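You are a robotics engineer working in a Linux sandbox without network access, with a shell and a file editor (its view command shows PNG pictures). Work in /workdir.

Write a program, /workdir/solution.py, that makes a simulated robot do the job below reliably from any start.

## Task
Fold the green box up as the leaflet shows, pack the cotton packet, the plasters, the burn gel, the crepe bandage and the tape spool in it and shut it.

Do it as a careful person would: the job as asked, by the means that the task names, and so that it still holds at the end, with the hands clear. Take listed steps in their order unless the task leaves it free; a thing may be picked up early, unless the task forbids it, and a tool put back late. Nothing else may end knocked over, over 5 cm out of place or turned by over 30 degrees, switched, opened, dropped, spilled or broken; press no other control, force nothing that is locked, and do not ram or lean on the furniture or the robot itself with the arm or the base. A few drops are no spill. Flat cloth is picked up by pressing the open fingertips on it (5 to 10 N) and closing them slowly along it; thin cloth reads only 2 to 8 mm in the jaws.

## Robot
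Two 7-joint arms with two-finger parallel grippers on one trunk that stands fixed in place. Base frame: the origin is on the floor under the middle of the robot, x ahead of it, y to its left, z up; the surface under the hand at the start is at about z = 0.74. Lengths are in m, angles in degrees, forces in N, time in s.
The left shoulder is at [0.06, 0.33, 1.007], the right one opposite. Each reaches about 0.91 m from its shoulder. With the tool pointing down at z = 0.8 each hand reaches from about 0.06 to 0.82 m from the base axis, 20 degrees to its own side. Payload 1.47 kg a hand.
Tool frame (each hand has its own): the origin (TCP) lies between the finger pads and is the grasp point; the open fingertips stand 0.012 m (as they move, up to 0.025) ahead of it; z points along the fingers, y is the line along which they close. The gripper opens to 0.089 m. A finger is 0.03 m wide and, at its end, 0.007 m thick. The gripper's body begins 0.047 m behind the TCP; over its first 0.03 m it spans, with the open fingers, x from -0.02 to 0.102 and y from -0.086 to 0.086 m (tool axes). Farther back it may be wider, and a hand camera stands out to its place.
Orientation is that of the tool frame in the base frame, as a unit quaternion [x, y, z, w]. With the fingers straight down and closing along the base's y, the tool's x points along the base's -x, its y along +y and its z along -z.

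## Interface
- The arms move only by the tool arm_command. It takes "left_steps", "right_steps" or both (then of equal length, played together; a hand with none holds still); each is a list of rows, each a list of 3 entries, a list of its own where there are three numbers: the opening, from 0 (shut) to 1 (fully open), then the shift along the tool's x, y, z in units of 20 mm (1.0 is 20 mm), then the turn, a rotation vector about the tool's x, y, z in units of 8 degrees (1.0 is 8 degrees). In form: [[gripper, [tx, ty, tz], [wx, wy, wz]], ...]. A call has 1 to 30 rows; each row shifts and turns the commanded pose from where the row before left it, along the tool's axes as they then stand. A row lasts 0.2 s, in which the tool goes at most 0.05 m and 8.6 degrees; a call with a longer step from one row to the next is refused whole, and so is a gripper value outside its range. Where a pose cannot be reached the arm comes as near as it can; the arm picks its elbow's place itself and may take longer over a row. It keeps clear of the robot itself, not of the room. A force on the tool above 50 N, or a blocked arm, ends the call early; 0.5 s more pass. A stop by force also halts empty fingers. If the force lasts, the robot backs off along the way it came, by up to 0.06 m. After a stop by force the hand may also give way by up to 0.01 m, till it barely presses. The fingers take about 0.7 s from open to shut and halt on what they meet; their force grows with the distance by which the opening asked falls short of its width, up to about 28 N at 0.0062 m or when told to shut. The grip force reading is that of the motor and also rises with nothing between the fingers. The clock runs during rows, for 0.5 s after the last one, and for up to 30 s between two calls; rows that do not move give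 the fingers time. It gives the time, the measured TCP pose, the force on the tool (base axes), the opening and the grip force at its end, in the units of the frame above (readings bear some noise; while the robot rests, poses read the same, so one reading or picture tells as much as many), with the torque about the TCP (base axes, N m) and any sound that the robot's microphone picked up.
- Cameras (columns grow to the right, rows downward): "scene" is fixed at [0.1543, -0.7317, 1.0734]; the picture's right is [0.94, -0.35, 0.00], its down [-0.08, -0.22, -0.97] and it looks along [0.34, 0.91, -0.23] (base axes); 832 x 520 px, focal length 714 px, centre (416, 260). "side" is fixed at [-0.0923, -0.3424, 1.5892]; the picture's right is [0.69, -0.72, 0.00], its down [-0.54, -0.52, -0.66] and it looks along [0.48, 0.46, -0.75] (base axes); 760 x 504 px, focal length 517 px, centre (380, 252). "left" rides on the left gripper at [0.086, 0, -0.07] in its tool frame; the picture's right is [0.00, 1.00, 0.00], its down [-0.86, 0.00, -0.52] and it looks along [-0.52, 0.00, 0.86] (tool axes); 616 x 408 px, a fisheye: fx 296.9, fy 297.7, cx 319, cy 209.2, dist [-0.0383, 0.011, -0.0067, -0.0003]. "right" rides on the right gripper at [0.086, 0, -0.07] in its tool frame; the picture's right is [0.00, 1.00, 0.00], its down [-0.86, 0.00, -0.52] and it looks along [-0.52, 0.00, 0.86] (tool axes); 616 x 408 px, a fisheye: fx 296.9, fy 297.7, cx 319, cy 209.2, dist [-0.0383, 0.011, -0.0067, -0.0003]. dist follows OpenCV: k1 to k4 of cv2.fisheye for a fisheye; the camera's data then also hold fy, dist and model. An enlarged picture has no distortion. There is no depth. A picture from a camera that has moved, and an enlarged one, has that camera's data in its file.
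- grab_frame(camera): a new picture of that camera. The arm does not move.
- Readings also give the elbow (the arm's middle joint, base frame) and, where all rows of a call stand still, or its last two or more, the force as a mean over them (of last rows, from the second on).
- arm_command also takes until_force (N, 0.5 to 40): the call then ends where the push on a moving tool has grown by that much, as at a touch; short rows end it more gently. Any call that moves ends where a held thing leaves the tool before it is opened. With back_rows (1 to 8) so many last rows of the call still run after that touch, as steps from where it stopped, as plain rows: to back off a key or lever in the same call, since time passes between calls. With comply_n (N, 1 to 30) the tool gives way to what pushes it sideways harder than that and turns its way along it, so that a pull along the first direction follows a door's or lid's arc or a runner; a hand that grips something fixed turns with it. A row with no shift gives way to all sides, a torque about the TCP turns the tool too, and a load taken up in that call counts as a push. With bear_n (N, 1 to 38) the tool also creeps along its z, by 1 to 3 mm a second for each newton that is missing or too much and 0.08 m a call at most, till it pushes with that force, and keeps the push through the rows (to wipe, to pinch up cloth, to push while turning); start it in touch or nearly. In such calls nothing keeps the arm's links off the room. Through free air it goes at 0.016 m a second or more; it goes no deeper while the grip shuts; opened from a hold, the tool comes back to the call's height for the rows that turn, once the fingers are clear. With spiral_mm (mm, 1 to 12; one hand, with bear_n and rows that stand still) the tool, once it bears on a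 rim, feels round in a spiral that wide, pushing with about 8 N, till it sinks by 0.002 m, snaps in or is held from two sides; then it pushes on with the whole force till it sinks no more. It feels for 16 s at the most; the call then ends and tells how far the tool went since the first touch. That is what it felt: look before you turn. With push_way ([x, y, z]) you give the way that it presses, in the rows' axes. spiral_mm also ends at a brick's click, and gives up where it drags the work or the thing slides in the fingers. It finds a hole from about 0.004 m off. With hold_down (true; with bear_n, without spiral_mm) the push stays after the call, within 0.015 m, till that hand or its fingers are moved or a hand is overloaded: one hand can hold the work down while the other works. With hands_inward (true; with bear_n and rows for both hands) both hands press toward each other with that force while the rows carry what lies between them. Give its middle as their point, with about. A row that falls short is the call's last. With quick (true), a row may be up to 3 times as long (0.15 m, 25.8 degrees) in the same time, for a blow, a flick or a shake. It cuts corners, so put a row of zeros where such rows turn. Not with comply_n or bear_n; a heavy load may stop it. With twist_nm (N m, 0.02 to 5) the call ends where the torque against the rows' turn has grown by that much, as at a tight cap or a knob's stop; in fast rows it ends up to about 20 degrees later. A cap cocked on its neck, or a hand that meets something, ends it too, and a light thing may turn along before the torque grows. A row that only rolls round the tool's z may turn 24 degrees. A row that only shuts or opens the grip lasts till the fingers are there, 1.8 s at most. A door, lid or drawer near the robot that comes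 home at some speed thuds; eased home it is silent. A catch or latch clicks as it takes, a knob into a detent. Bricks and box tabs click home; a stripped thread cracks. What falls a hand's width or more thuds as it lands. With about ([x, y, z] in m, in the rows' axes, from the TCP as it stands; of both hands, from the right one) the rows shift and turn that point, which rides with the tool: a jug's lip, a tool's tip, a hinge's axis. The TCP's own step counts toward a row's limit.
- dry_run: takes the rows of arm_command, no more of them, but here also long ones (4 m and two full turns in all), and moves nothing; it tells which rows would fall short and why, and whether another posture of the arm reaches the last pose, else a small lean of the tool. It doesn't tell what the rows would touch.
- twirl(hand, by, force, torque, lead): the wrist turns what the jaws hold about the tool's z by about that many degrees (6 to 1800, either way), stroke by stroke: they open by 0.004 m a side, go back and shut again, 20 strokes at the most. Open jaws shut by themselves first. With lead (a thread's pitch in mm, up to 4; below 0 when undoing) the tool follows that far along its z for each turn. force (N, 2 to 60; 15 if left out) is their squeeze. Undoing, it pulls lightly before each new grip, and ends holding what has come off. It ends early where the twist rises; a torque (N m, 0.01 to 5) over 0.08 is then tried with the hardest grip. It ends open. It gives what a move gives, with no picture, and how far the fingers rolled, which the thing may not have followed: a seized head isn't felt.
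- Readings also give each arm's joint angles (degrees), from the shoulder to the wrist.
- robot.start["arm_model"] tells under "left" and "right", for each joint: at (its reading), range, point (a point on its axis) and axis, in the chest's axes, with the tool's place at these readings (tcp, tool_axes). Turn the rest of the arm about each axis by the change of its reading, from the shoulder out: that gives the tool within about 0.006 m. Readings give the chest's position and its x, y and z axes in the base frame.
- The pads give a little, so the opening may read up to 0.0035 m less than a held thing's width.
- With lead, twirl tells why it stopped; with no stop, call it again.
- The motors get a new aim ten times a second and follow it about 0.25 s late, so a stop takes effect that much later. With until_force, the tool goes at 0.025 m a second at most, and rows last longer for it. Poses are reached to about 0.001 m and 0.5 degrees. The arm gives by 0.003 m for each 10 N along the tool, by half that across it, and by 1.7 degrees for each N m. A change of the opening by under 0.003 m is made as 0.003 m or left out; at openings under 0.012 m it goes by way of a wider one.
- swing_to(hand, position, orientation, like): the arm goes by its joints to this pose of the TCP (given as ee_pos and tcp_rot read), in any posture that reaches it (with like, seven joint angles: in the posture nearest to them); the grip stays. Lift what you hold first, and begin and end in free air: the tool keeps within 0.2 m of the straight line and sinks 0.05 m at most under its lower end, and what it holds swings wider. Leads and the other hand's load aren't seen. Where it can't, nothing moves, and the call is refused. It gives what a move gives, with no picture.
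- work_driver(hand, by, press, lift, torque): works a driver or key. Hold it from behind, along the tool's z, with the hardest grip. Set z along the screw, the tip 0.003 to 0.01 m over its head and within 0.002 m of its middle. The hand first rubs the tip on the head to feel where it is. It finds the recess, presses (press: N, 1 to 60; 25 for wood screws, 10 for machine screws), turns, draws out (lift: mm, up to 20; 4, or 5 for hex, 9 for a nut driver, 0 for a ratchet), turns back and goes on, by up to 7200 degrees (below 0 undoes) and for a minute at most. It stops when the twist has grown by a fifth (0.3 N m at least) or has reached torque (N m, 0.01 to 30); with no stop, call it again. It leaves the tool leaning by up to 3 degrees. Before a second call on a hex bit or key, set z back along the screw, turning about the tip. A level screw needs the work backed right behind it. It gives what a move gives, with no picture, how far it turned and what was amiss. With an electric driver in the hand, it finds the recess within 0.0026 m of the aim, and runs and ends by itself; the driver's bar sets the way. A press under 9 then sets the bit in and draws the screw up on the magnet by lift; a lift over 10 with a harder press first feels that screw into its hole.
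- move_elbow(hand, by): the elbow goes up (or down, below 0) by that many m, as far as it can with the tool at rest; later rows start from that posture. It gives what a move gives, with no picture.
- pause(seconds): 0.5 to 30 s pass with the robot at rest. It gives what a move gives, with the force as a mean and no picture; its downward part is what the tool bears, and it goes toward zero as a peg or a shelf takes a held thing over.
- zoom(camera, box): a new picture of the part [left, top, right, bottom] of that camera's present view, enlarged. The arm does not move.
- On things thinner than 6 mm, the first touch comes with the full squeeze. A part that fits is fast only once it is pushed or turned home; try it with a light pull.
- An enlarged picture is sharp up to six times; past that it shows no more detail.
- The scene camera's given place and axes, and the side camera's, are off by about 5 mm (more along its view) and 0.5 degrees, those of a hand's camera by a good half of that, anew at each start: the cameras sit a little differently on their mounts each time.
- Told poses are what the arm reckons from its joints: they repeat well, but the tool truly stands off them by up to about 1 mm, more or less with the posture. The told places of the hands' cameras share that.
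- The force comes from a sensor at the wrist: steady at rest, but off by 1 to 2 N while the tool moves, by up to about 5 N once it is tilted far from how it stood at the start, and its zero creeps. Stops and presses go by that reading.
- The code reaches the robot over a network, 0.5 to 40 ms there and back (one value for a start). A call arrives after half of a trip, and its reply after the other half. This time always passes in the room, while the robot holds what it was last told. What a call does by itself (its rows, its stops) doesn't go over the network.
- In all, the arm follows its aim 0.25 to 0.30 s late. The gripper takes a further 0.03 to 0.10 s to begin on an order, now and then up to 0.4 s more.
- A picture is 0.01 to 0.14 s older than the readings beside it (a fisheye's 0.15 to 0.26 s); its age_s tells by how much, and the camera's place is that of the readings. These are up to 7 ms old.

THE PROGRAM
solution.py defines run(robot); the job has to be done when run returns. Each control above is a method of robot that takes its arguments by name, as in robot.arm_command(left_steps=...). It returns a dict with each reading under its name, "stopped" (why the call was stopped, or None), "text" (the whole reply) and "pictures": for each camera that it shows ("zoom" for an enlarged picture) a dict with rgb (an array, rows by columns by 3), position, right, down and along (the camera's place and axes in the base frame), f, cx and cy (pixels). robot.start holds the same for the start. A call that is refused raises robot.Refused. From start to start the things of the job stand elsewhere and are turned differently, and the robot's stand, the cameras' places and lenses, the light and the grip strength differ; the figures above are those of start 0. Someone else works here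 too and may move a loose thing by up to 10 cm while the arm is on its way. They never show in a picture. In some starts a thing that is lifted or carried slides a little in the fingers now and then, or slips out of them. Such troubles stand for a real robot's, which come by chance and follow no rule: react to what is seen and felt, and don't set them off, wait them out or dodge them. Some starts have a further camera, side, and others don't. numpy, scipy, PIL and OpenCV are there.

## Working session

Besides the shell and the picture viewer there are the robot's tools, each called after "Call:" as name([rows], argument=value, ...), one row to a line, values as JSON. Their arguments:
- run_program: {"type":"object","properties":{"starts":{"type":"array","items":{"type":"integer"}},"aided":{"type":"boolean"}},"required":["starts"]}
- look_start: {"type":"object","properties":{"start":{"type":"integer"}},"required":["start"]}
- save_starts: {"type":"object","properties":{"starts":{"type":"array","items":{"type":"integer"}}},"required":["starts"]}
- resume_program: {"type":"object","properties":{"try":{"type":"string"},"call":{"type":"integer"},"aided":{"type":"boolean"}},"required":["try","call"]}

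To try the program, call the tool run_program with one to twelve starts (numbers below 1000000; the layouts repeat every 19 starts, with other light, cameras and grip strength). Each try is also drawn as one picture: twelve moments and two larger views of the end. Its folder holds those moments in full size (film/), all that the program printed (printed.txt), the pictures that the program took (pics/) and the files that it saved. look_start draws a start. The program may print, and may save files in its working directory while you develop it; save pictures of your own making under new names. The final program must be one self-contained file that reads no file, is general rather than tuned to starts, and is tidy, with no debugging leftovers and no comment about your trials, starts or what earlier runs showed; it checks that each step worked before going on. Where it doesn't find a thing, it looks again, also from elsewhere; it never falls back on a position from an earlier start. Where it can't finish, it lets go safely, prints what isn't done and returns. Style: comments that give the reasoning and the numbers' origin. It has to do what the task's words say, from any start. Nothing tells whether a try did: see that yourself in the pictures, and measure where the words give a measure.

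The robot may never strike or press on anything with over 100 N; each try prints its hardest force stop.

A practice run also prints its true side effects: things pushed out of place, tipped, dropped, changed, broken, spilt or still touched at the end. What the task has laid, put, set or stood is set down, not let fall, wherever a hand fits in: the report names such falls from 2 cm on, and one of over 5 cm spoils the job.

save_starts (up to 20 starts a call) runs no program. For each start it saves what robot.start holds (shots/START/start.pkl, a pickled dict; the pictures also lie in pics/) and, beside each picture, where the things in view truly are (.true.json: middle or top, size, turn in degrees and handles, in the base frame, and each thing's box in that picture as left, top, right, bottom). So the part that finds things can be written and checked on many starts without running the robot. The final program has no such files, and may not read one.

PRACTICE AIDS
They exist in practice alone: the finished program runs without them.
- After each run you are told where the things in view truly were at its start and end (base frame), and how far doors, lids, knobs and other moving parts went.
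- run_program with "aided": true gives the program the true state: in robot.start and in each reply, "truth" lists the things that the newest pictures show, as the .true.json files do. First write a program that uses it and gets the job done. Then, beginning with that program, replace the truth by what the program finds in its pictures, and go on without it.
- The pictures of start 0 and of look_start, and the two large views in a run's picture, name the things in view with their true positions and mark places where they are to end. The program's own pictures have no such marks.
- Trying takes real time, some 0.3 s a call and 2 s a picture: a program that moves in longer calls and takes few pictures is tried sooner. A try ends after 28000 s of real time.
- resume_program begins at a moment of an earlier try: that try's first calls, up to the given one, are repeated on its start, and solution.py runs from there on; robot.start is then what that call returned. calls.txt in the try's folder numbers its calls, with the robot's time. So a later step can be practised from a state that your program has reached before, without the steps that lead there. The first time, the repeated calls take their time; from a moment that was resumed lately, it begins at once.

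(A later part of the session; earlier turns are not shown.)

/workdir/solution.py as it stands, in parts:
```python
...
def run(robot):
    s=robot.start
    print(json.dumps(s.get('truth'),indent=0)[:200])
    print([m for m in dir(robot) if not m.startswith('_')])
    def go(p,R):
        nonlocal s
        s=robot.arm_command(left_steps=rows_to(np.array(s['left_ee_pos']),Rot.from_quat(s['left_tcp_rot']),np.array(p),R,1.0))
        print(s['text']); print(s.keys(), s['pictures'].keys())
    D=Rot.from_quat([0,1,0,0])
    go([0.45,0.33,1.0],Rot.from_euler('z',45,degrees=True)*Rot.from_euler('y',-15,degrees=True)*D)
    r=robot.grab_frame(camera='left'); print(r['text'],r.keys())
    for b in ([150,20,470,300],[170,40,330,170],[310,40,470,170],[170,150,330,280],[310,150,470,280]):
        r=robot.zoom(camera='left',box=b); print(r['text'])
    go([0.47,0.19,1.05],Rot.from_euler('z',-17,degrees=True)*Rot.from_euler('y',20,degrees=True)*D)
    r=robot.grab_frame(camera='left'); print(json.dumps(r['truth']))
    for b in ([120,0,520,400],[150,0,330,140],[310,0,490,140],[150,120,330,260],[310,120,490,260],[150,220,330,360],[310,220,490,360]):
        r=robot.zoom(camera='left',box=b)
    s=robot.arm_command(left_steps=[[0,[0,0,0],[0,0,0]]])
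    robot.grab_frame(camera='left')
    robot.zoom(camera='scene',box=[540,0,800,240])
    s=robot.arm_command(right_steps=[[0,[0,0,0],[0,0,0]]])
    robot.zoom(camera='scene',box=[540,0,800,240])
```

```bash
cd /workdir/runs/002_start0; ls . pics film; cut -c1-400 printed.txt | head -120; cat calls.txt | cut -c1-200
```

```text
.:
calls.txt
film
film.png
pics
printed.txt
solution.py

film:
00_0s.png
01_0s.png
02_0s.png
03_5s.png
04_5s.png
05_5s.png
06_5s.png
07_5s.png
08_5s.png
09_9s.png
10_9s.png
11_9s.png

pics:
000_left.json
000_left.png
000_right.json
000_right.png
000_scene.json
000_scene.png
000_side.json
000_side.png
002_left.json
002_left.png
003_zoom.json
003_zoom.png
004_zoom.json
004_zoom.png
005_zoom.json
005_zoom.png
006_zoom.json
006_zoom.png
007_zoom.json
007_zoom.png
010_left.json
010_left.png
011_zoom.json
011_zoom.png
012_zoom.json
012_zoom.png
013_zoom.json
013_zoom.png
014_zoom.json
014_zoom.png
015_zoom.json
015_zoom.png
016_zoom.json
016_zoom.png
017_zoom.json
017_zoom.png
019_left.json
019_left.png
020_zoom.json
020_zoom.png
022_zoom.json
022_zoom.png
[
{
"name": "green box",
"centre": [
0.381,
0.213,
0.741
],
"size": [
0.193,
0.153,
0.003
],
"yaw": -107.0,
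"tilt": 0,
"foot_top_z": [
0.74,
0.743
]
},
{
"name": "cotton packet",
"centre": [
0.455,
-0
['Refused', 'start']
clock: 1.8
left_ee_pos: [0.45, 0.3302, 1.0]
left_tcp_rot: [-0.378, 0.917, 0.049, 0.119]
left_force: [-0.2, -0.4, 0.1]
left_wrist_torque: [0.06, -0.02, 0.01]
left_grip_width: 0.0888
left_grasp_force: 0.0
left_joint angles: [34.8, -26.6, -25.2, 137.0, -26.6, 61.5, -112.4]
left_elbow: [0.0, 0.399, 1.2899]
right_ee_pos: [0.5637, -0.2492, 0.9786]
right_tcp_rot: [0.0, 1.0, 0.0, 0.0]
right_force: [-0.1, 0.2, 0.0]
right_wrist_torque: [-0.03, 0.0, 0.01]
right_grip_width: 0.0888
right_grasp_force: 0.1
right_joint angles: [-60.6, 35.3, 86.6, 104.1, -36.3, 76.6, -145.1]
right_elbow: [0.1903, -0.454, 1.2441]
left joints allow a turn about the tool's z of: [90.0, -360.0]
chest position: [-0.0001, -0.0, 1.0071]
chest axes: [[1.0, 0.0, 0.0001], [0.0, 1.0, 0.0], [-0.0001, 0.0, 1.0]]
dict_keys(['stopped', 'text', 'clock', 'left_ee_pos', 'left_tcp_rot', 'left_force', 'left_wrist_torque', 'left_grip_width', 'left_grasp_force', 'left_joint angles', 'left_elbow', 'right_ee_pos', 'right_tcp_rot', 'right_force', 'right_wrist_torque', 'right_grip_width', 'right_grasp_force', 'right_joint angles', 'right_elbow', "left joints allow a turn about the tool's z of", 'chest position', 'ches
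taken dict_keys(['stopped', 'text', 'taken', 'truth', 'pictures'])
1.39 times; it has an f, cx and cy of its own
3.01 times; it has an f, cx and cy of its own
3.00 times; it has an f, cx and cy of its own
3.42 times; it has an f, cx and cy of its own
3.41 times; it has an f, cx and cy of its own
clock: 5.5
left_ee_pos: [0.4705, 0.1902, 1.0497]
left_tcp_rot: [0.145, 0.974, 0.029, -0.172]
left_force: [0.5, 0.5, -0.2]
left_wrist_torque: [-0.06, 0.09, 0.04]
left_grip_width: 0.0888
left_grasp_force: 0.0
left_joint angles: [137.2, -52.4, -78.9, 87.3, -39.9, 116.8, -141.2]
left_elbow: [0.2611, 0.4458, 1.194]
right_ee_pos: [0.5637, -0.2492, 0.9786]
right_tcp_rot: [0.0, 1.0, 0.0, 0.0]
right_force: [-0.3, 0.0, -0.2]
right_wrist_torque: [0.0, -0.04, 0.0]
right_grip_width: 0.0888
right_grasp_force: 0.0
right_joint angles: [-60.6, 35.2, 86.6, 104.1, -36.3, 76.6, -145.1]
right_elbow: [0.1903, -0.454, 1.2441]
left joints allow a turn about the tool's z of: [60.0, -350.0]
chest position: [0.0, 0.0001, 1.0071]
chest axes: [[1.0, 0.0, 0.0], [0.0, 1.0, -0.0001], [0.0, 0.0001, 1.0]]
dict_keys(['stopped', 'text', 'clock', 'left_ee_pos', 'left_tcp_rot', 'left_force', 'left_wrist_torque', 'left_grip_width', 'left_grasp_force', 'left_joint angles', 'left_elbow', 'right_ee_pos', 'right_tcp_rot', 'right_force', 'right_wrist_torque', 'right_grip_width', 'right_grasp_force', 'right_joint angles', 'right_elbow', "left joints allow a turn about the tool's z of", 'chest position', 'ches
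[{"name": "green box", "centre": [0.381, 0.213, 0.741], "size": [0.193, 0.153, 0.003], "yaw": -107.0, "tilt": 0, "foot_top_z": [0.74, 0.743]}, {"name": "cotton packet", "centre": [0.455, -0.082, 0.761], "size": [0.078, 0.052, 0.024], "yaw": -82.0, "tilt": 0, "foot_top_z": [0.749, 0.773]}, {"name": "green box inside", "top": [0.383, 0.213, 0.743], "size": [0.166, 0.116], "yaw": -107.0}, {"name": "p
1 1.8 s arm_command
2 1.8 s grab_frame
3 1.9 s zoom
4 1.9 s zoom
5 2.0 s zoom
6 2.0 s zoom
7 2.1 s zoom
8 5.5 s arm_command
9 5.5 s grab_frame
10 5.5 s zoom
11 5.6 s zoom
12 5.7 s zoom
13 5.7 s zoom
14 5.8 s zoom
15 5.8 s zoom
16 5.9 s zoom
17 7.2 s arm_command
18 7.3 s grab_frame
19 7.3 s zoom
20 8.7 s arm_command
21 8.7 s zoom
```

View /workdir/runs/002_start0/film.png

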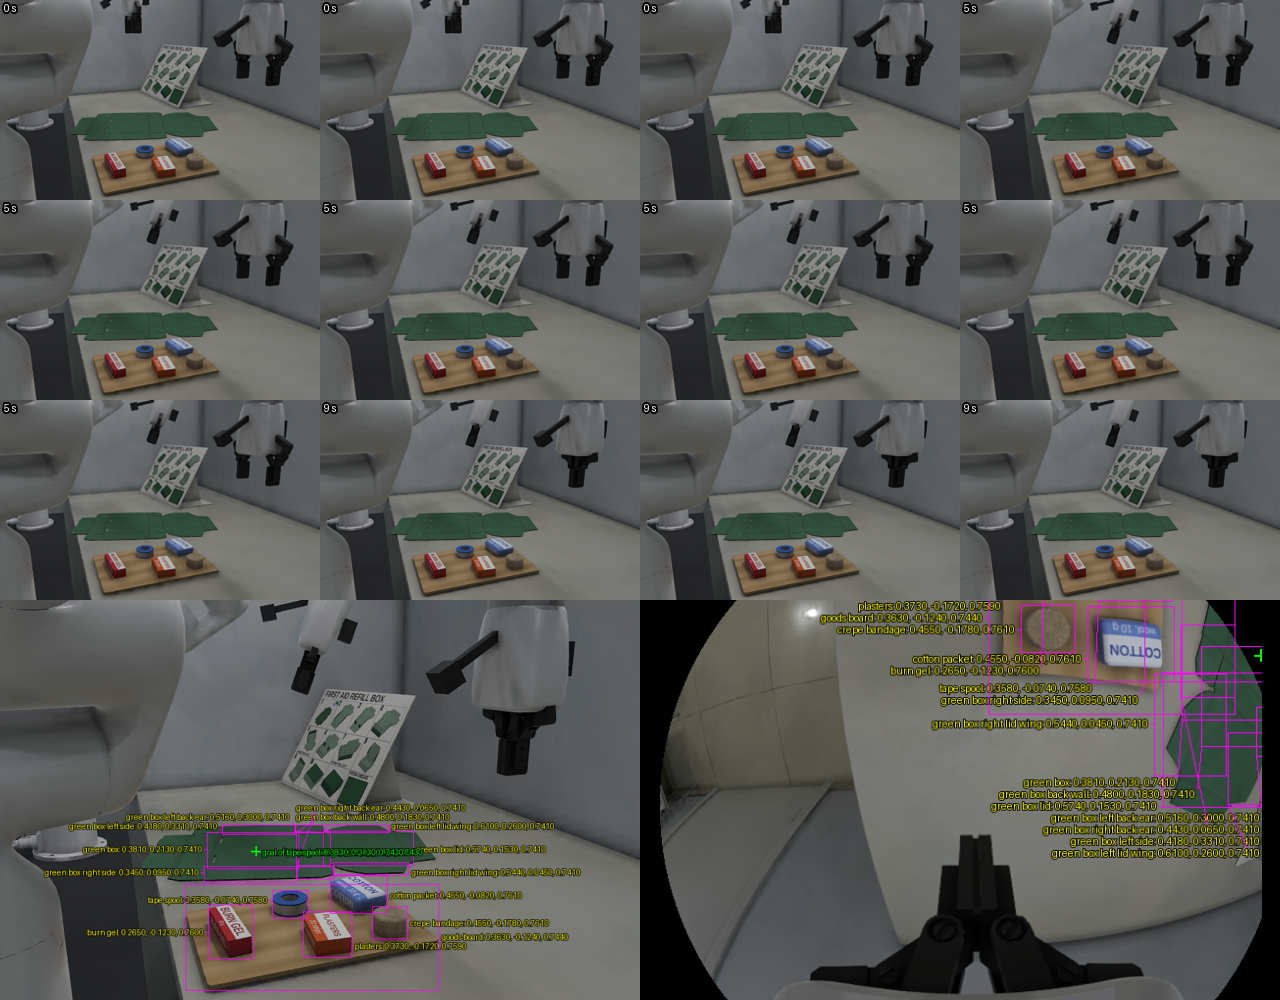

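```bash
cd /workdir/runs/002_start0/pics; cat > /workdir/mont.py <<'EOF'
import sys
from PIL import Image, ImageDraw
def mont(files,out,cols=3,w=None,rot=False):
    ims=[Image.open(f).convert('RGB') for f in files]
    if rot: ims=[i.rotate(180) for i in ims]
    if w: ims=[i.resize((w,int(i.size[1]*w/i.size[0])),Image.LANCZOS) for i in ims]
    W=max(i.size[0] for i in ims);H=max(i.size[1] for i in ims)
    M=Image.new('RGB',(W*cols,H*((len(ims)+cols-1)//cols)))
    for k,(im,f) in enumerate(zip(ims,files)):
        ImageDraw.Draw(im).text((3,3),f.split('/')[-1],fill=(255,255,0))
        M.paste(im,((k%cols)*W,(k//cols)*H))
    M.save(out); print(M.size)
if __name__=='__main__':
    a=sys.argv[1:]
    rot='-r' in a
    if rot: a.remove('-r')
    mont(a[3:],a[0],int(a[1]),int(a[2]) or None,rot)
EOF
python3 /workdir/mont.py -r /tmp/a.png 2 0 002_left.png 003_zoom.png 010_left.png 011_zoom.png
```

```text
(1232, 1232)
```

View /tmp/a.png

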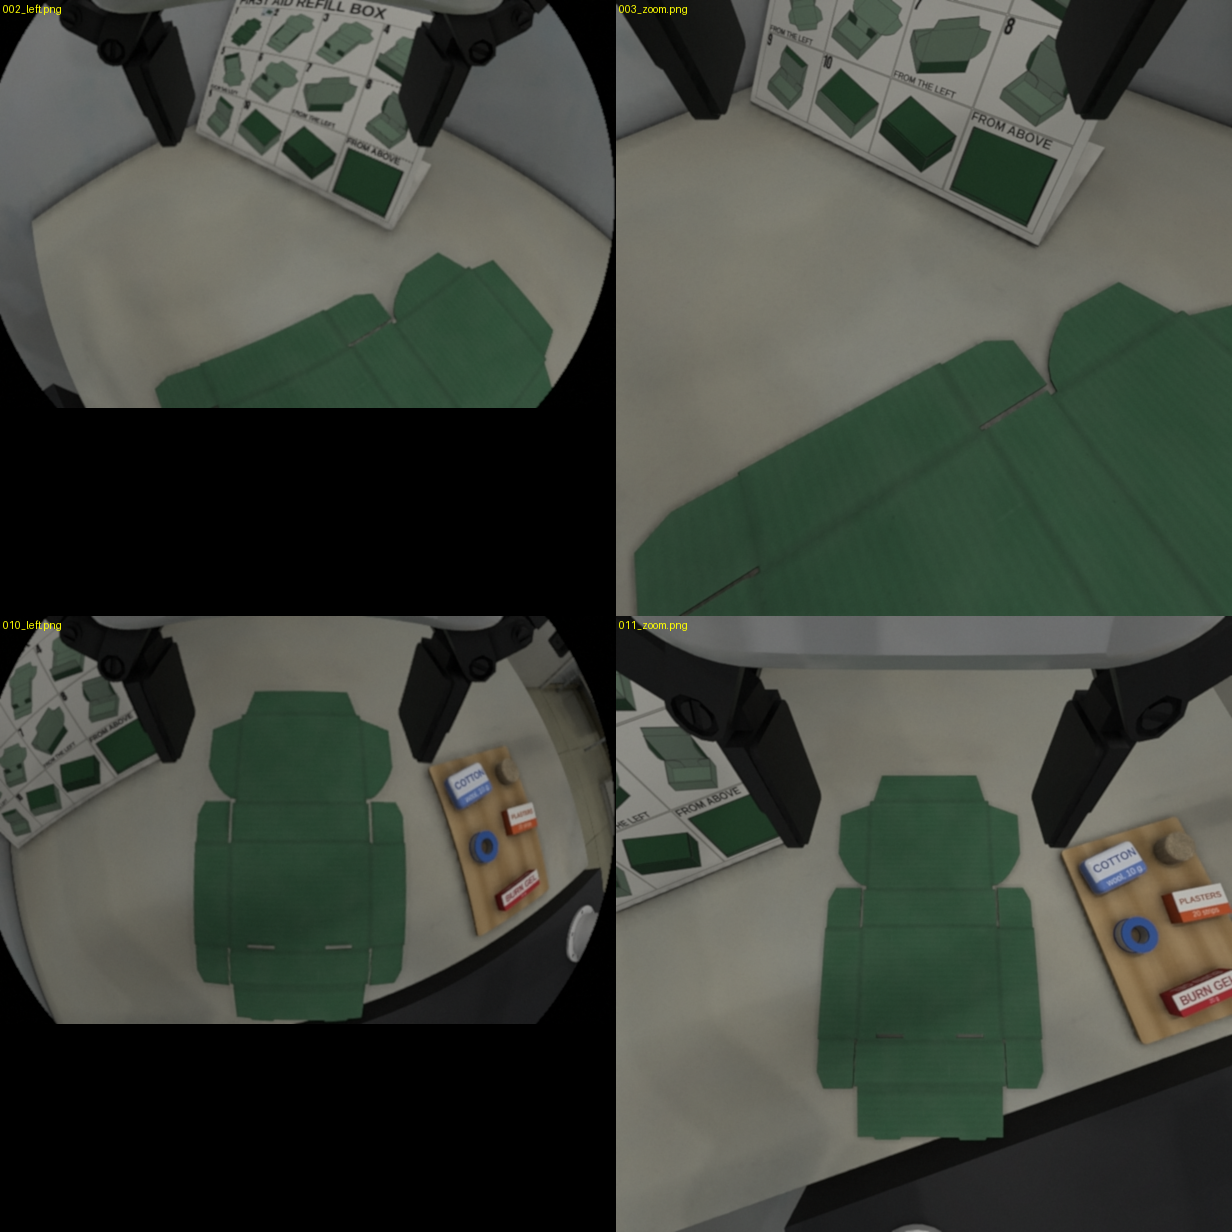

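```bash
cd /workdir; python3 - <<'EOF'
s=open('solution.py').read()
i=s.index("    D=Rot")
s=s[:i].replace("print(s['text']); print(s.keys(), s['pictures'].keys())","").replace("print(json.dumps(s.get('truth'),indent=0)[:200])","")+'''
    D=Rot.from_quat([0,1,0,0])
    T={}
    go([0.47,0.33,1.02],Rot.from_euler('z',35,degrees=True)*Rot.from_euler('y',-35,degrees=True)*D)
    r=robot.grab_frame(camera='left')
    for b in ([200,60,430,290],[200,60,320,180],[310,60,430,180],[200,170,320,290],[310,170,430,290]):
        r=robot.zoom(camera='left',box=b)
    robot.zoom(camera='scene',box=[360,110,545,285])
    for x,y in ((0.47,0.19),(0.33,0.22),(0.62,0.15)):
        go([x,y,1.0],Rot.from_euler('z',-17,degrees=True)*Rot.from_euler('y',10,degrees=True)*D)
        r=robot.grab_frame(camera='left')
        for t in r['truth']: T[t['name']]=t
        print(len(r['truth']))
        for b in ([150,0,330,140],[310,0,490,140],[150,120,330,260],[310,120,490,260]):
            r=robot.zoom(camera='left',box=b)
            for t in r['truth']: T[t['name']]=t
            print(len(r['truth']))
    for t in T.values(): print(t)
'''
open('solution.py','w').write(s)
EOF
```

```text
(no output)
```

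Call:
run_program(starts=[0], aided=true)

```text
start 0: the program ran to its end; ended at 10 s after 26 calls; force stops 0; side effects: none; picture: runs/003_start0/film.png
truly, at the start (base frame, m): green box middle [0.381, 0.213, 0.741], turned -107.0 degrees; cotton packet middle [0.455, -0.082, 0.761], turned -82.0 degrees; green box inside top [0.383, 0.213, 0.743], turned -107.0 degrees; plasters middle [0.373, -0.172, 0.759], turned -96.0 degrees; burn gel middle [0.265, -0.123, 0.76], turned -86.0 degrees; crepe bandage middle [0.455, -0.178, 0.761], turned -90.0 degrees; tape spool middle [0.358, -0.074, 0.758], turned -90.0 degrees; goods board middle [0.363, -0.124, 0.744], turned -90.0 degrees; green box back wall middle [0.48, 0.183, 0.741], turned to -0.0 degrees (shut 90.0, open 0.0); green box left side middle [0.418, 0.331, 0.741], turned to 0.0 degrees (shut 90.0, open 0.0); green box front wall middle [0.283, 0.244, 0.741], turned to -0.0 degrees (shut 90.0, open 0.0); green box right side middle [0.345, 0.095, 0.741], turned to 0.0 degrees (shut 90.0, open 0.0); green box left back ear middle [0.516, 0.3, 0.741], turned to 0.0 degrees (shut 90.0, open 0.0); green box right back ear middle [0.443, 0.065, 0.741], turned to 0.0 degrees (shut 90.0, open 0.0); green box wall top middle [0.254, 0.253, 0.741], turned to -0.0 degrees (shut 90.0, open 0.0); green box right lid wing middle [0.544, 0.045, 0.741], turned to 0.0 degrees (shut 90.0, open 0.0)
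truly, at the end (base frame, m): green box middle [0.381, 0.213, 0.741], turned -107.0 degrees; cotton packet middle [0.455, -0.082, 0.761], turned -82.0 degrees; green box inside top [0.383, 0.213, 0.743], turned -107.0 degrees; plasters middle [0.373, -0.172, 0.759], turned -96.0 degrees; burn gel middle [0.265, -0.123, 0.76], turned -86.0 degrees; crepe bandage middle [0.455, -0.178, 0.761], turned -90.0 degrees; tape spool middle [0.358, -0.074, 0.758], turned -90.0 degrees; green box lid middle [0.574, 0.153, 0.741], turned to 0.0 degrees (shut 90.0, open 0.0); green box lid flap middle [0.663, 0.126, 0.741], turned to 0.0 degrees (shut 90.0, open 0.0); green box left lid wing middle [0.61, 0.26, 0.741], turned to 0.0 degrees (shut 90.0, open 0.0); green box right lid wing middle [0.544, 0.045, 0.741], turned to 0.0 degrees (shut 90.0, open 0.0); green box back wall middle [0.48, 0.183, 0.741], turned to -0.0 degrees (shut 90.0, open 0.0); green box left back ear middle [0.516, 0.3, 0.741], turned to 0.0 degrees (shut 90.0, open 0.0); green box right back ear middle [0.443, 0.065, 0.741], turned to 0.0 degrees (shut 90.0, open 0.0); goods board middle [0.363, -0.124, 0.744], turned -90.0 degrees; green box left side middle [0.418, 0.331, 0.741], turned to 0.0 degrees (shut 90.0, open 0.0)
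truly, parts that move: green box back wall turns from 90 (shut) to 0 (open) degrees: -0 at the start, -0 to -0 on the way, -0 at the end; green box left side turns from 90 (shut) to 0 (open) degrees: 0 at the start, 0 to 0 on the way, 0 at the end; green box front wall turns from 90 (shut) to 0 (open) degrees: -0 at the start, -0 to -0 on the way, -0 at the end; green box right side turns from 90 (shut) to 0 (open) degrees: 0 at the start, 0 to 0 on the way, 0 at the end; green box left back ear turns from 90 (shut) to 0 (open) degrees: 0 at the start, 0 to 0 on the way, 0 at the end; green box right back ear turns from 90 (shut) to 0 (open) degrees: 0 at the start, 0 to 0 on the way, 0 at the end; green box wall top turns from 90 (shut) to 0 (open) degrees: -0 at the start, -0 to -0 on the way, -0 at the end; green box right lid wing turns from 90 (shut) to 0 (open) degrees: 0 at the start, 0 to 0 on the way, 0 at the end
rns', 'axis': [-0.3, -0.96, 0.0], 'pivot': [0.488, 0.31, 0.741], 'now': 0.0, 'shut_open': [90.0, 0.0]}
{'name': 'green box right back ear', 'centre': [0.443, 0.065, 0.741], 'handles': [[0.466, 0.063, 0.741]], 'moves': 'turns', 'axis': [-0.3, -0.96, 0.0], 'pivot': [0.415, 0.073, 0.741], 'now': 0.0, 'shut_open': [90.0, 0.0]}
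{'name': 'green box left side', 'centre': [0.418, 0.331, 0.741], 'moves': 'turns', 'axis': [0.96, -0.3, 0.0], 'pivot': [0.41, 0.305, 0.741], 'now': 0.0, 'shut_open': [90.0, 0.0]}
{'name': 'green box left lid wing', 'centre': [0.61, 0.26, 0.741], 'handles': [[0.627, 0.272, 0.741]], 'moves': 'turns', 'axis': [0.96, -0.3, 0.0], 'pivot': [0.601, 0.241, 0.741], 'now': 0.0, 'shut_open': [90.0, 0.0]}
{'name': 'green box right side', 'centre': [0.345, 0.095, 0.741], 'moves': 'turns', 'axis': [-0.96, 0.3, 0.0], 'pivot': [0.353, 0.121, 0.741], 'now': 0.0, 'shut_open': [90.0, 0.0]}
{'name': 'green box right lid wing', 'centre': [0.544, 0.045, 0.741], 'handles': [[0.551, 0.026, 0.741]], 'moves': 'turns', 'axis': [-0.96, 0.3, 0.0], 'pivot': [0.546, 0.066, 0.741], 'now': 0.0, 'shut_open': [90.0, 0.0]}
{'name': 'green box front wall', 'centre': [0.283, 0.244, 0.741], 'moves': 'turns', 'axis': [0.3, 0.96, 0.0], 'pivot': [0.308, 0.236, 0.741], 'now': -0.0, 'shut_open': [90.0, 0.0]}
{'name': 'green box wall top', 'centre': [0.254, 0.253, 0.741], 'moves': 'turns', 'axis': [0.3, 0.96, 0.0], 'pivot': [0.258, 0.252, 0.741], 'now': -0.0, 'shut_open': [90.0, 0.0]}
{'name': 'green box inner wall', 'centre': [0.226, 0.261, 0.741], 'handles': [[0.209, 0.267, 0.741]], 'moves': 'turns', 'axis': [0.3, 0.96, 0.0], 'pivot': [0.251, 0.254, 0.741], 'now': -0.0, 'shut_open': [90.0, 0.0]}
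{'name': 'green box right front ear', 'centre': [0.247, 0.126, 0.741], 'handles': [[0.227, 0.137, 0.741]], 'moves': 'turns', 'axis': [0.3, 0.96, 0.0], 'pivot': [0.275, 0.117, 0.741], 'now': -0.0, 'shut_open': [90.0, 0.0]}
{'name': 'green box left front ear', 'centre': [0.32, 0.361, 0.741], 'handles': [[0.295, 0.358, 0.741]], 'moves': 'turns', 'axis': [0.3, 0.96, 0.0], 'pivot': [0.348, 0.353, 0.741], 'now': -0.0, 'shut_open': [90.0, 0.0]}
{'name': 'green box lid flap', 'centre': [0.663, 0.126, 0.741], 'handles': [[0.677, 0.121, 0.741]], 'moves': 'turns', 'axis': [-0.3, -0.96, 0.0], 'pivot': [0.642, 0.132, 0.741], 'now': 0.0, 'shut_open': [90.0, 0.0]}
{'name': 'goods board', 'centre': [0.363, -0.124, 0.744], 'size': [0.19, 0.28, 0.009], 'yaw': -90.0, 'tilt': 0, 'foot_top_z': [0.74, 0.749]}
```

```bash
cd /workdir/runs/003_start0/pics; ls; python3 /workdir/mont.py -r /tmp/a.png 2 0 004_zoom.png 003_zoom.png 005_zoom.png 006_zoom.png 007_zoom.png; cat 003_zoom.json
```

```text
000_left.json
000_left.png
000_right.json
000_right.png
000_scene.json
000_scene.png
000_side.json
000_side.png
002_left.json
002_left.png
003_zoom.json
003_zoom.png
004_zoom.json
004_zoom.png
005_zoom.json
005_zoom.png
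006_zoom.json
006_zoom.png
007_zoom.json
007_zoom.png
008_zoom.json
008_zoom.png
011_left.json
011_left.png
012_zoom.json
012_zoom.png
013_zoom.json
013_zoom.png
014_zoom.json
014_zoom.png
015_zoom.json
015_zoom.png
017_left.json
017_left.png
018_zoom.json
018_zoom.png
019_zoom.json
019_zoom.png
020_zoom.json
020_zoom.png
021_zoom.json
021_zoom.png
023_left.json
023_left.png
024_zoom.json
024_zoom.png
025_zoom.json
025_zoom.png
026_zoom.json
026_zoom.png
027_zoom.json
027_zoom.png
(1232, 1848)
{"position": [0.3787, 0.2667, 1.0273], "right": [-0.5736, 0.8191, 0.001], "down": [0.3317, 0.2312, 0.9147], "along": [0.749, 0.5249, -0.4044], "f": 672.5, "cx": 320.0, "cy": 407.8, "age_s": 0.223}
```

View /tmp/a.png

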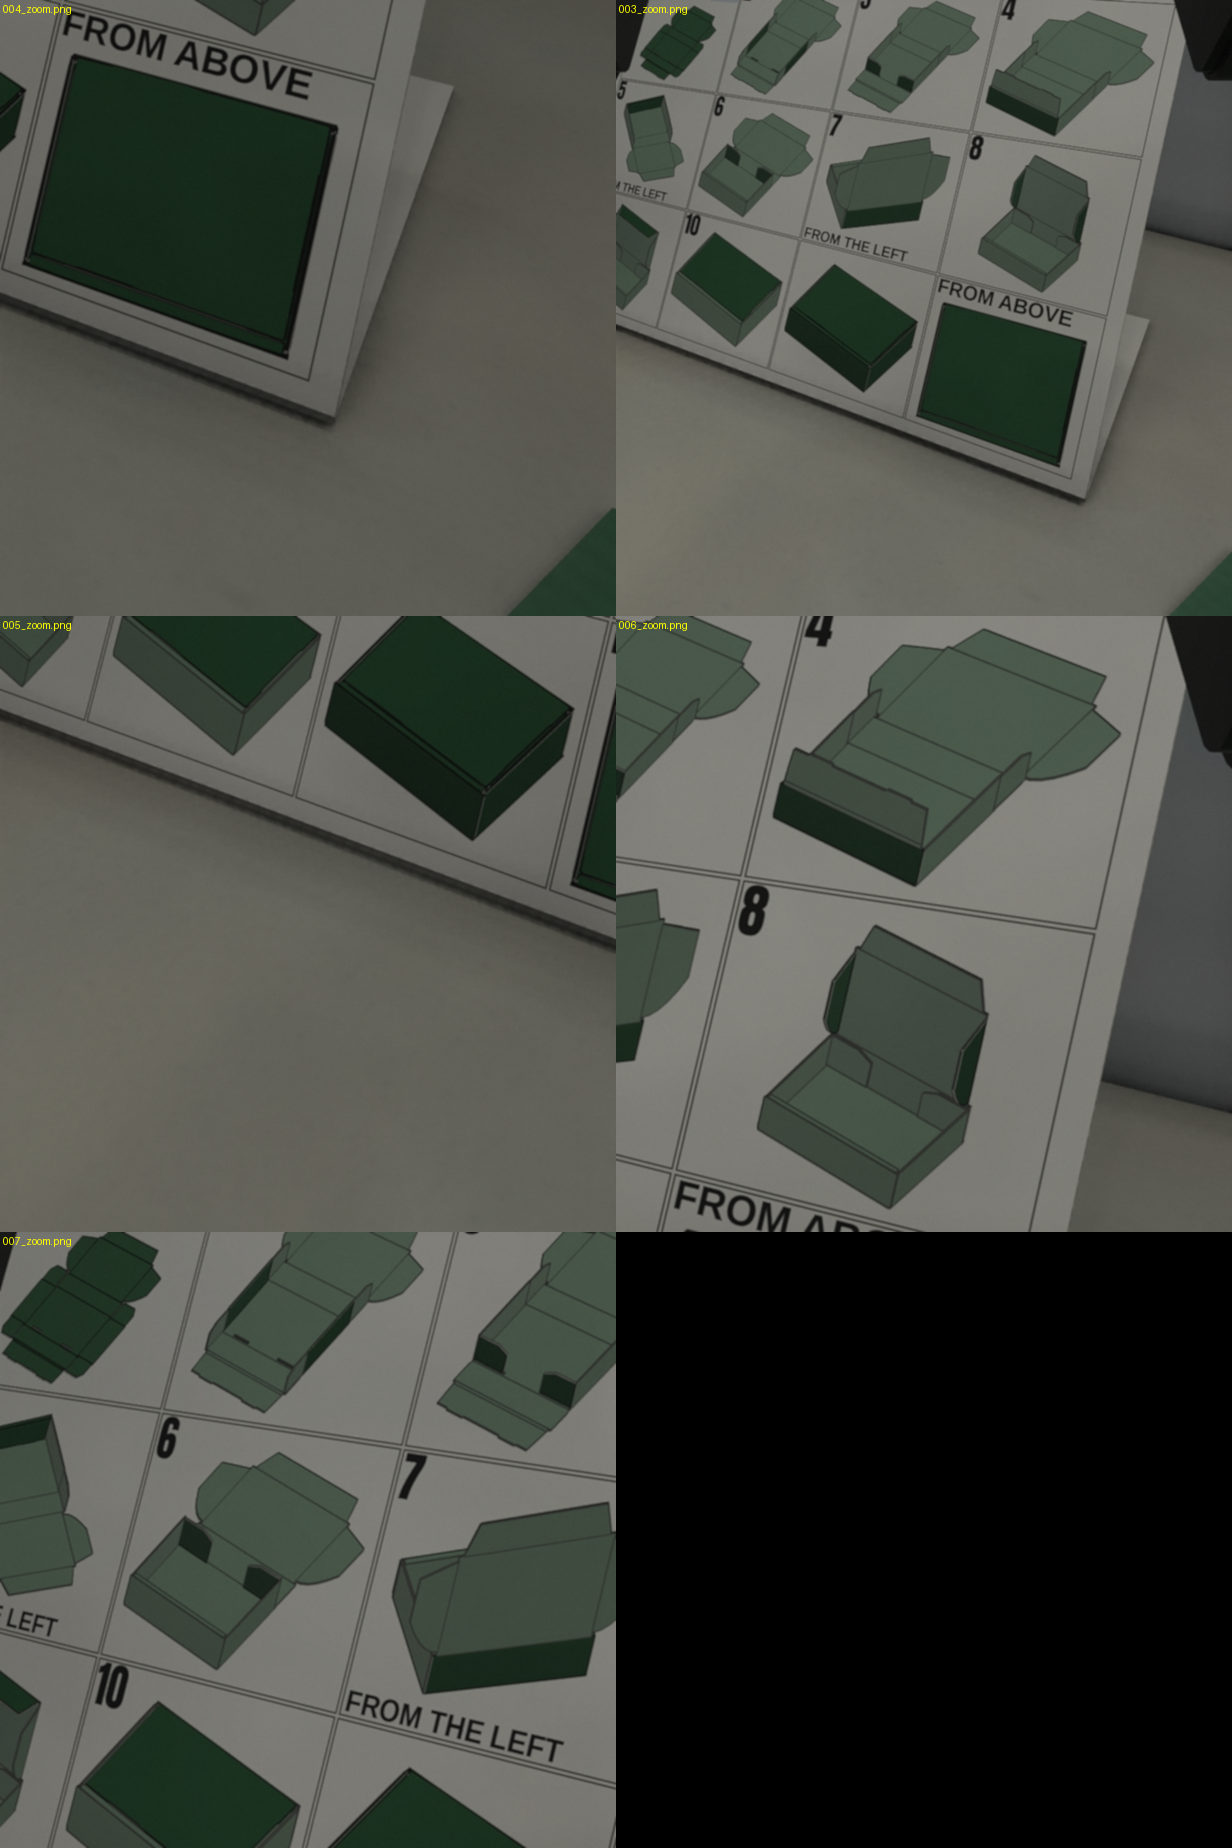

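View /workdir/runs/003_start0/pics/008_zoom.png

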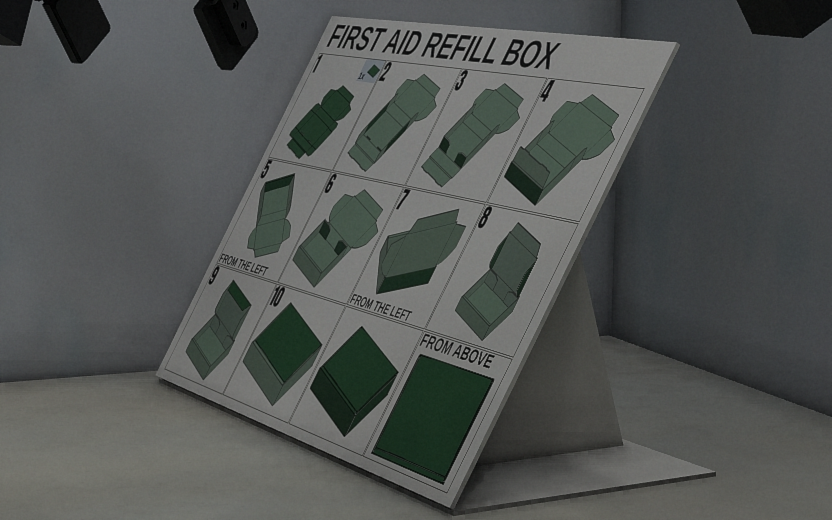

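```bash
cd /workdir; cat > tools.py <<'EOF'
import numpy as np, cv2, json
from PIL import Image
def load(path):
    p=json.load(open(path[:-4]+'.json')); p={k:(np.array(v) if isinstance(v,list) else v) for k,v in p.items()}
    p['rgb']=np.array(Image.open(path).convert('RGB')); return p
def project(pic,P):
    d=np.asarray(P,float)-pic['position']
    x,y,z=d@pic['right'],d@pic['down'],d@pic['along']
    if pic.get('model')=='fisheye':
        r=np.hypot(x,y)+1e-12; th=np.arctan2(r,z); k=pic['dist']
        s=th*(1+k[0]*th**2+k[1]*th**4+k[2]*th**6+k[3]*th**8)/r
    else: s=1/z
    return np.stack([pic['cx']+pic['f']*x*s,pic['cy']+pic.get('fy',pic['f'])*y*s],-1)
def ortho(pic,o,a,b,ar,br,res):
    A,B=np.meshgrid(np.arange(ar[0],ar[1],res),np.arange(br[1],br[0],-res))
    P=np.asarray(o)+A[...,None]*np.asarray(a)+B[...,None]*np.asarray(b)
    q=project(pic,P).astype(np.float32)-0.5
    return cv2.remap(pic['rgb'],q[...,0],q[...,1],cv2.INTER_CUBIC)
def grid(im,ar,br,res,step=0.01):
    im=im.copy(); ov=im.copy()
    for a in np.arange(np.ceil(ar[0]/step),ar[1]/step):
        x=int(round((a*step-ar[0])/res)); cv2.line(ov,(x,0),(x,im.shape[0]),(255,255,0) if a%5==0 else (255,255,255),1)
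    for b in np.arange(np.ceil(br[0]/step),br[1]/step):
        y=int(round((br[1]-b*step)/res)); cv2.line(ov,(0,y),(im.shape[1],y),(255,255,0) if b%5==0 else (255,255,255),1)
    im=cv2.addWeighted(im,0.8,ov,0.2,0)
    for a in np.arange(np.ceil(ar[0]/step),ar[1]/step):
        if a%5==0: cv2.putText(im,'%d'%round(a*step*1000),(int((a*step-ar[0])/res),12),0,0.45,(255,255,0))
    for b in np.arange(np.ceil(br[0]/step),br[1]/step):
        if b%5==0: cv2.putText(im,'%d'%round(b*step*1000),(0,int((br[1]-b*step)/res)),0,0.45,(255,255,0))
    return im
EOF
python3 - <<'EOF'
from tools import *
import re,ast
th=np.radians(-17.2);u=np.array([np.cos(th),np.sin(th),0]);v=np.array([-np.sin(th),np.cos(th),0]);o=np.array([0.3815,0.213,0.743])
for l in open('runs/003_start0/printed.txt'):
    if l.startswith("{'name") and 'pivot' in l:
        t=ast.literal_eval(l); f=lambda p:np.round([(p-o)@u*1000,(p-o)@v*1000],1)
        print(t['name'],'c',f(t['centre']),'piv',f(t['pivot']),[f(h) for h in t.get('handles',[])])
ims=[]
for f,ar in (('017',(-0.2,0.1)),('011',(0.05,0.35))):
    p=load(f'runs/003_start0/pics/{f}_left.png')
    im=ortho(p,o,u,v,ar,(-0.17,0.17),0.0004)
    ims.append(grid(np.clip(im*1.6,0,255).astype(np.uint8),ar,(-0.17,0.17),0.0004))
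Image.fromarray(np.hstack(ims)).save('/tmp/a.png')
EOF
```

```text
green box back wall c [103.    0.5] piv [77.  -0.2] []
green box lid c [201.6  -0.4] piv [129.2   0.2] []
green box left back ear c [102.8 122.9] piv [ 73.1 124.2] [array([125., 112.])]
green box right back ear c [ 102.5 -123.2] piv [  73.4 -123.8] [array([ 125.1, -118.3])]
green box left side c [ -0.  123.5] piv [ 0.  96.3] []
green box left lid wing c [204.4 112.5] piv [201.4  91.7] [array([217.1, 129. ])]
green box right side c [   0.  -123.5] piv [ -0.  -96.3] []
green box right lid wing c [ 204.9 -112.4] piv [200.6 -91.8] [array([ 217.2, -128.5])]
green box front wall c [-103.3    0.5] piv [-77.    0.2] []
green box wall top c [-133.6    0.5] piv [-129.5    0.7] []
green box inner wall c [-1.627e+02 -1.000e-01] piv [-136.8    0.6] [array([-180.8,    0.6])]
green box right front ear c [-102.8 -122.9] piv [ -73.3 -123.2] [array([-125.1, -118.3])]
green box left front ear c [-102.5  123.2] piv [-73.4 123.8] [array([-125.5,  112.9])]
green box lid flap c [2.946e+02 1.000e-01] piv [272.8  -0.3] [array([309.5,  -0.5])]
```

View /tmp/a.png

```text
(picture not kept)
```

```bash
cd /workdir/runs/002_start0/pics; python3 - <<'EOF'
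from PIL import Image
import numpy as np
ims=[np.array(Image.open(f).convert('RGB')) for f in ('020_zoom.png','022_zoom.png')]
a=np.hstack(ims)/255.
Image.fromarray((a**0.5*255).astype('uint8')).save('/tmp/b.png')
EOF
```

```text
(no output)
```

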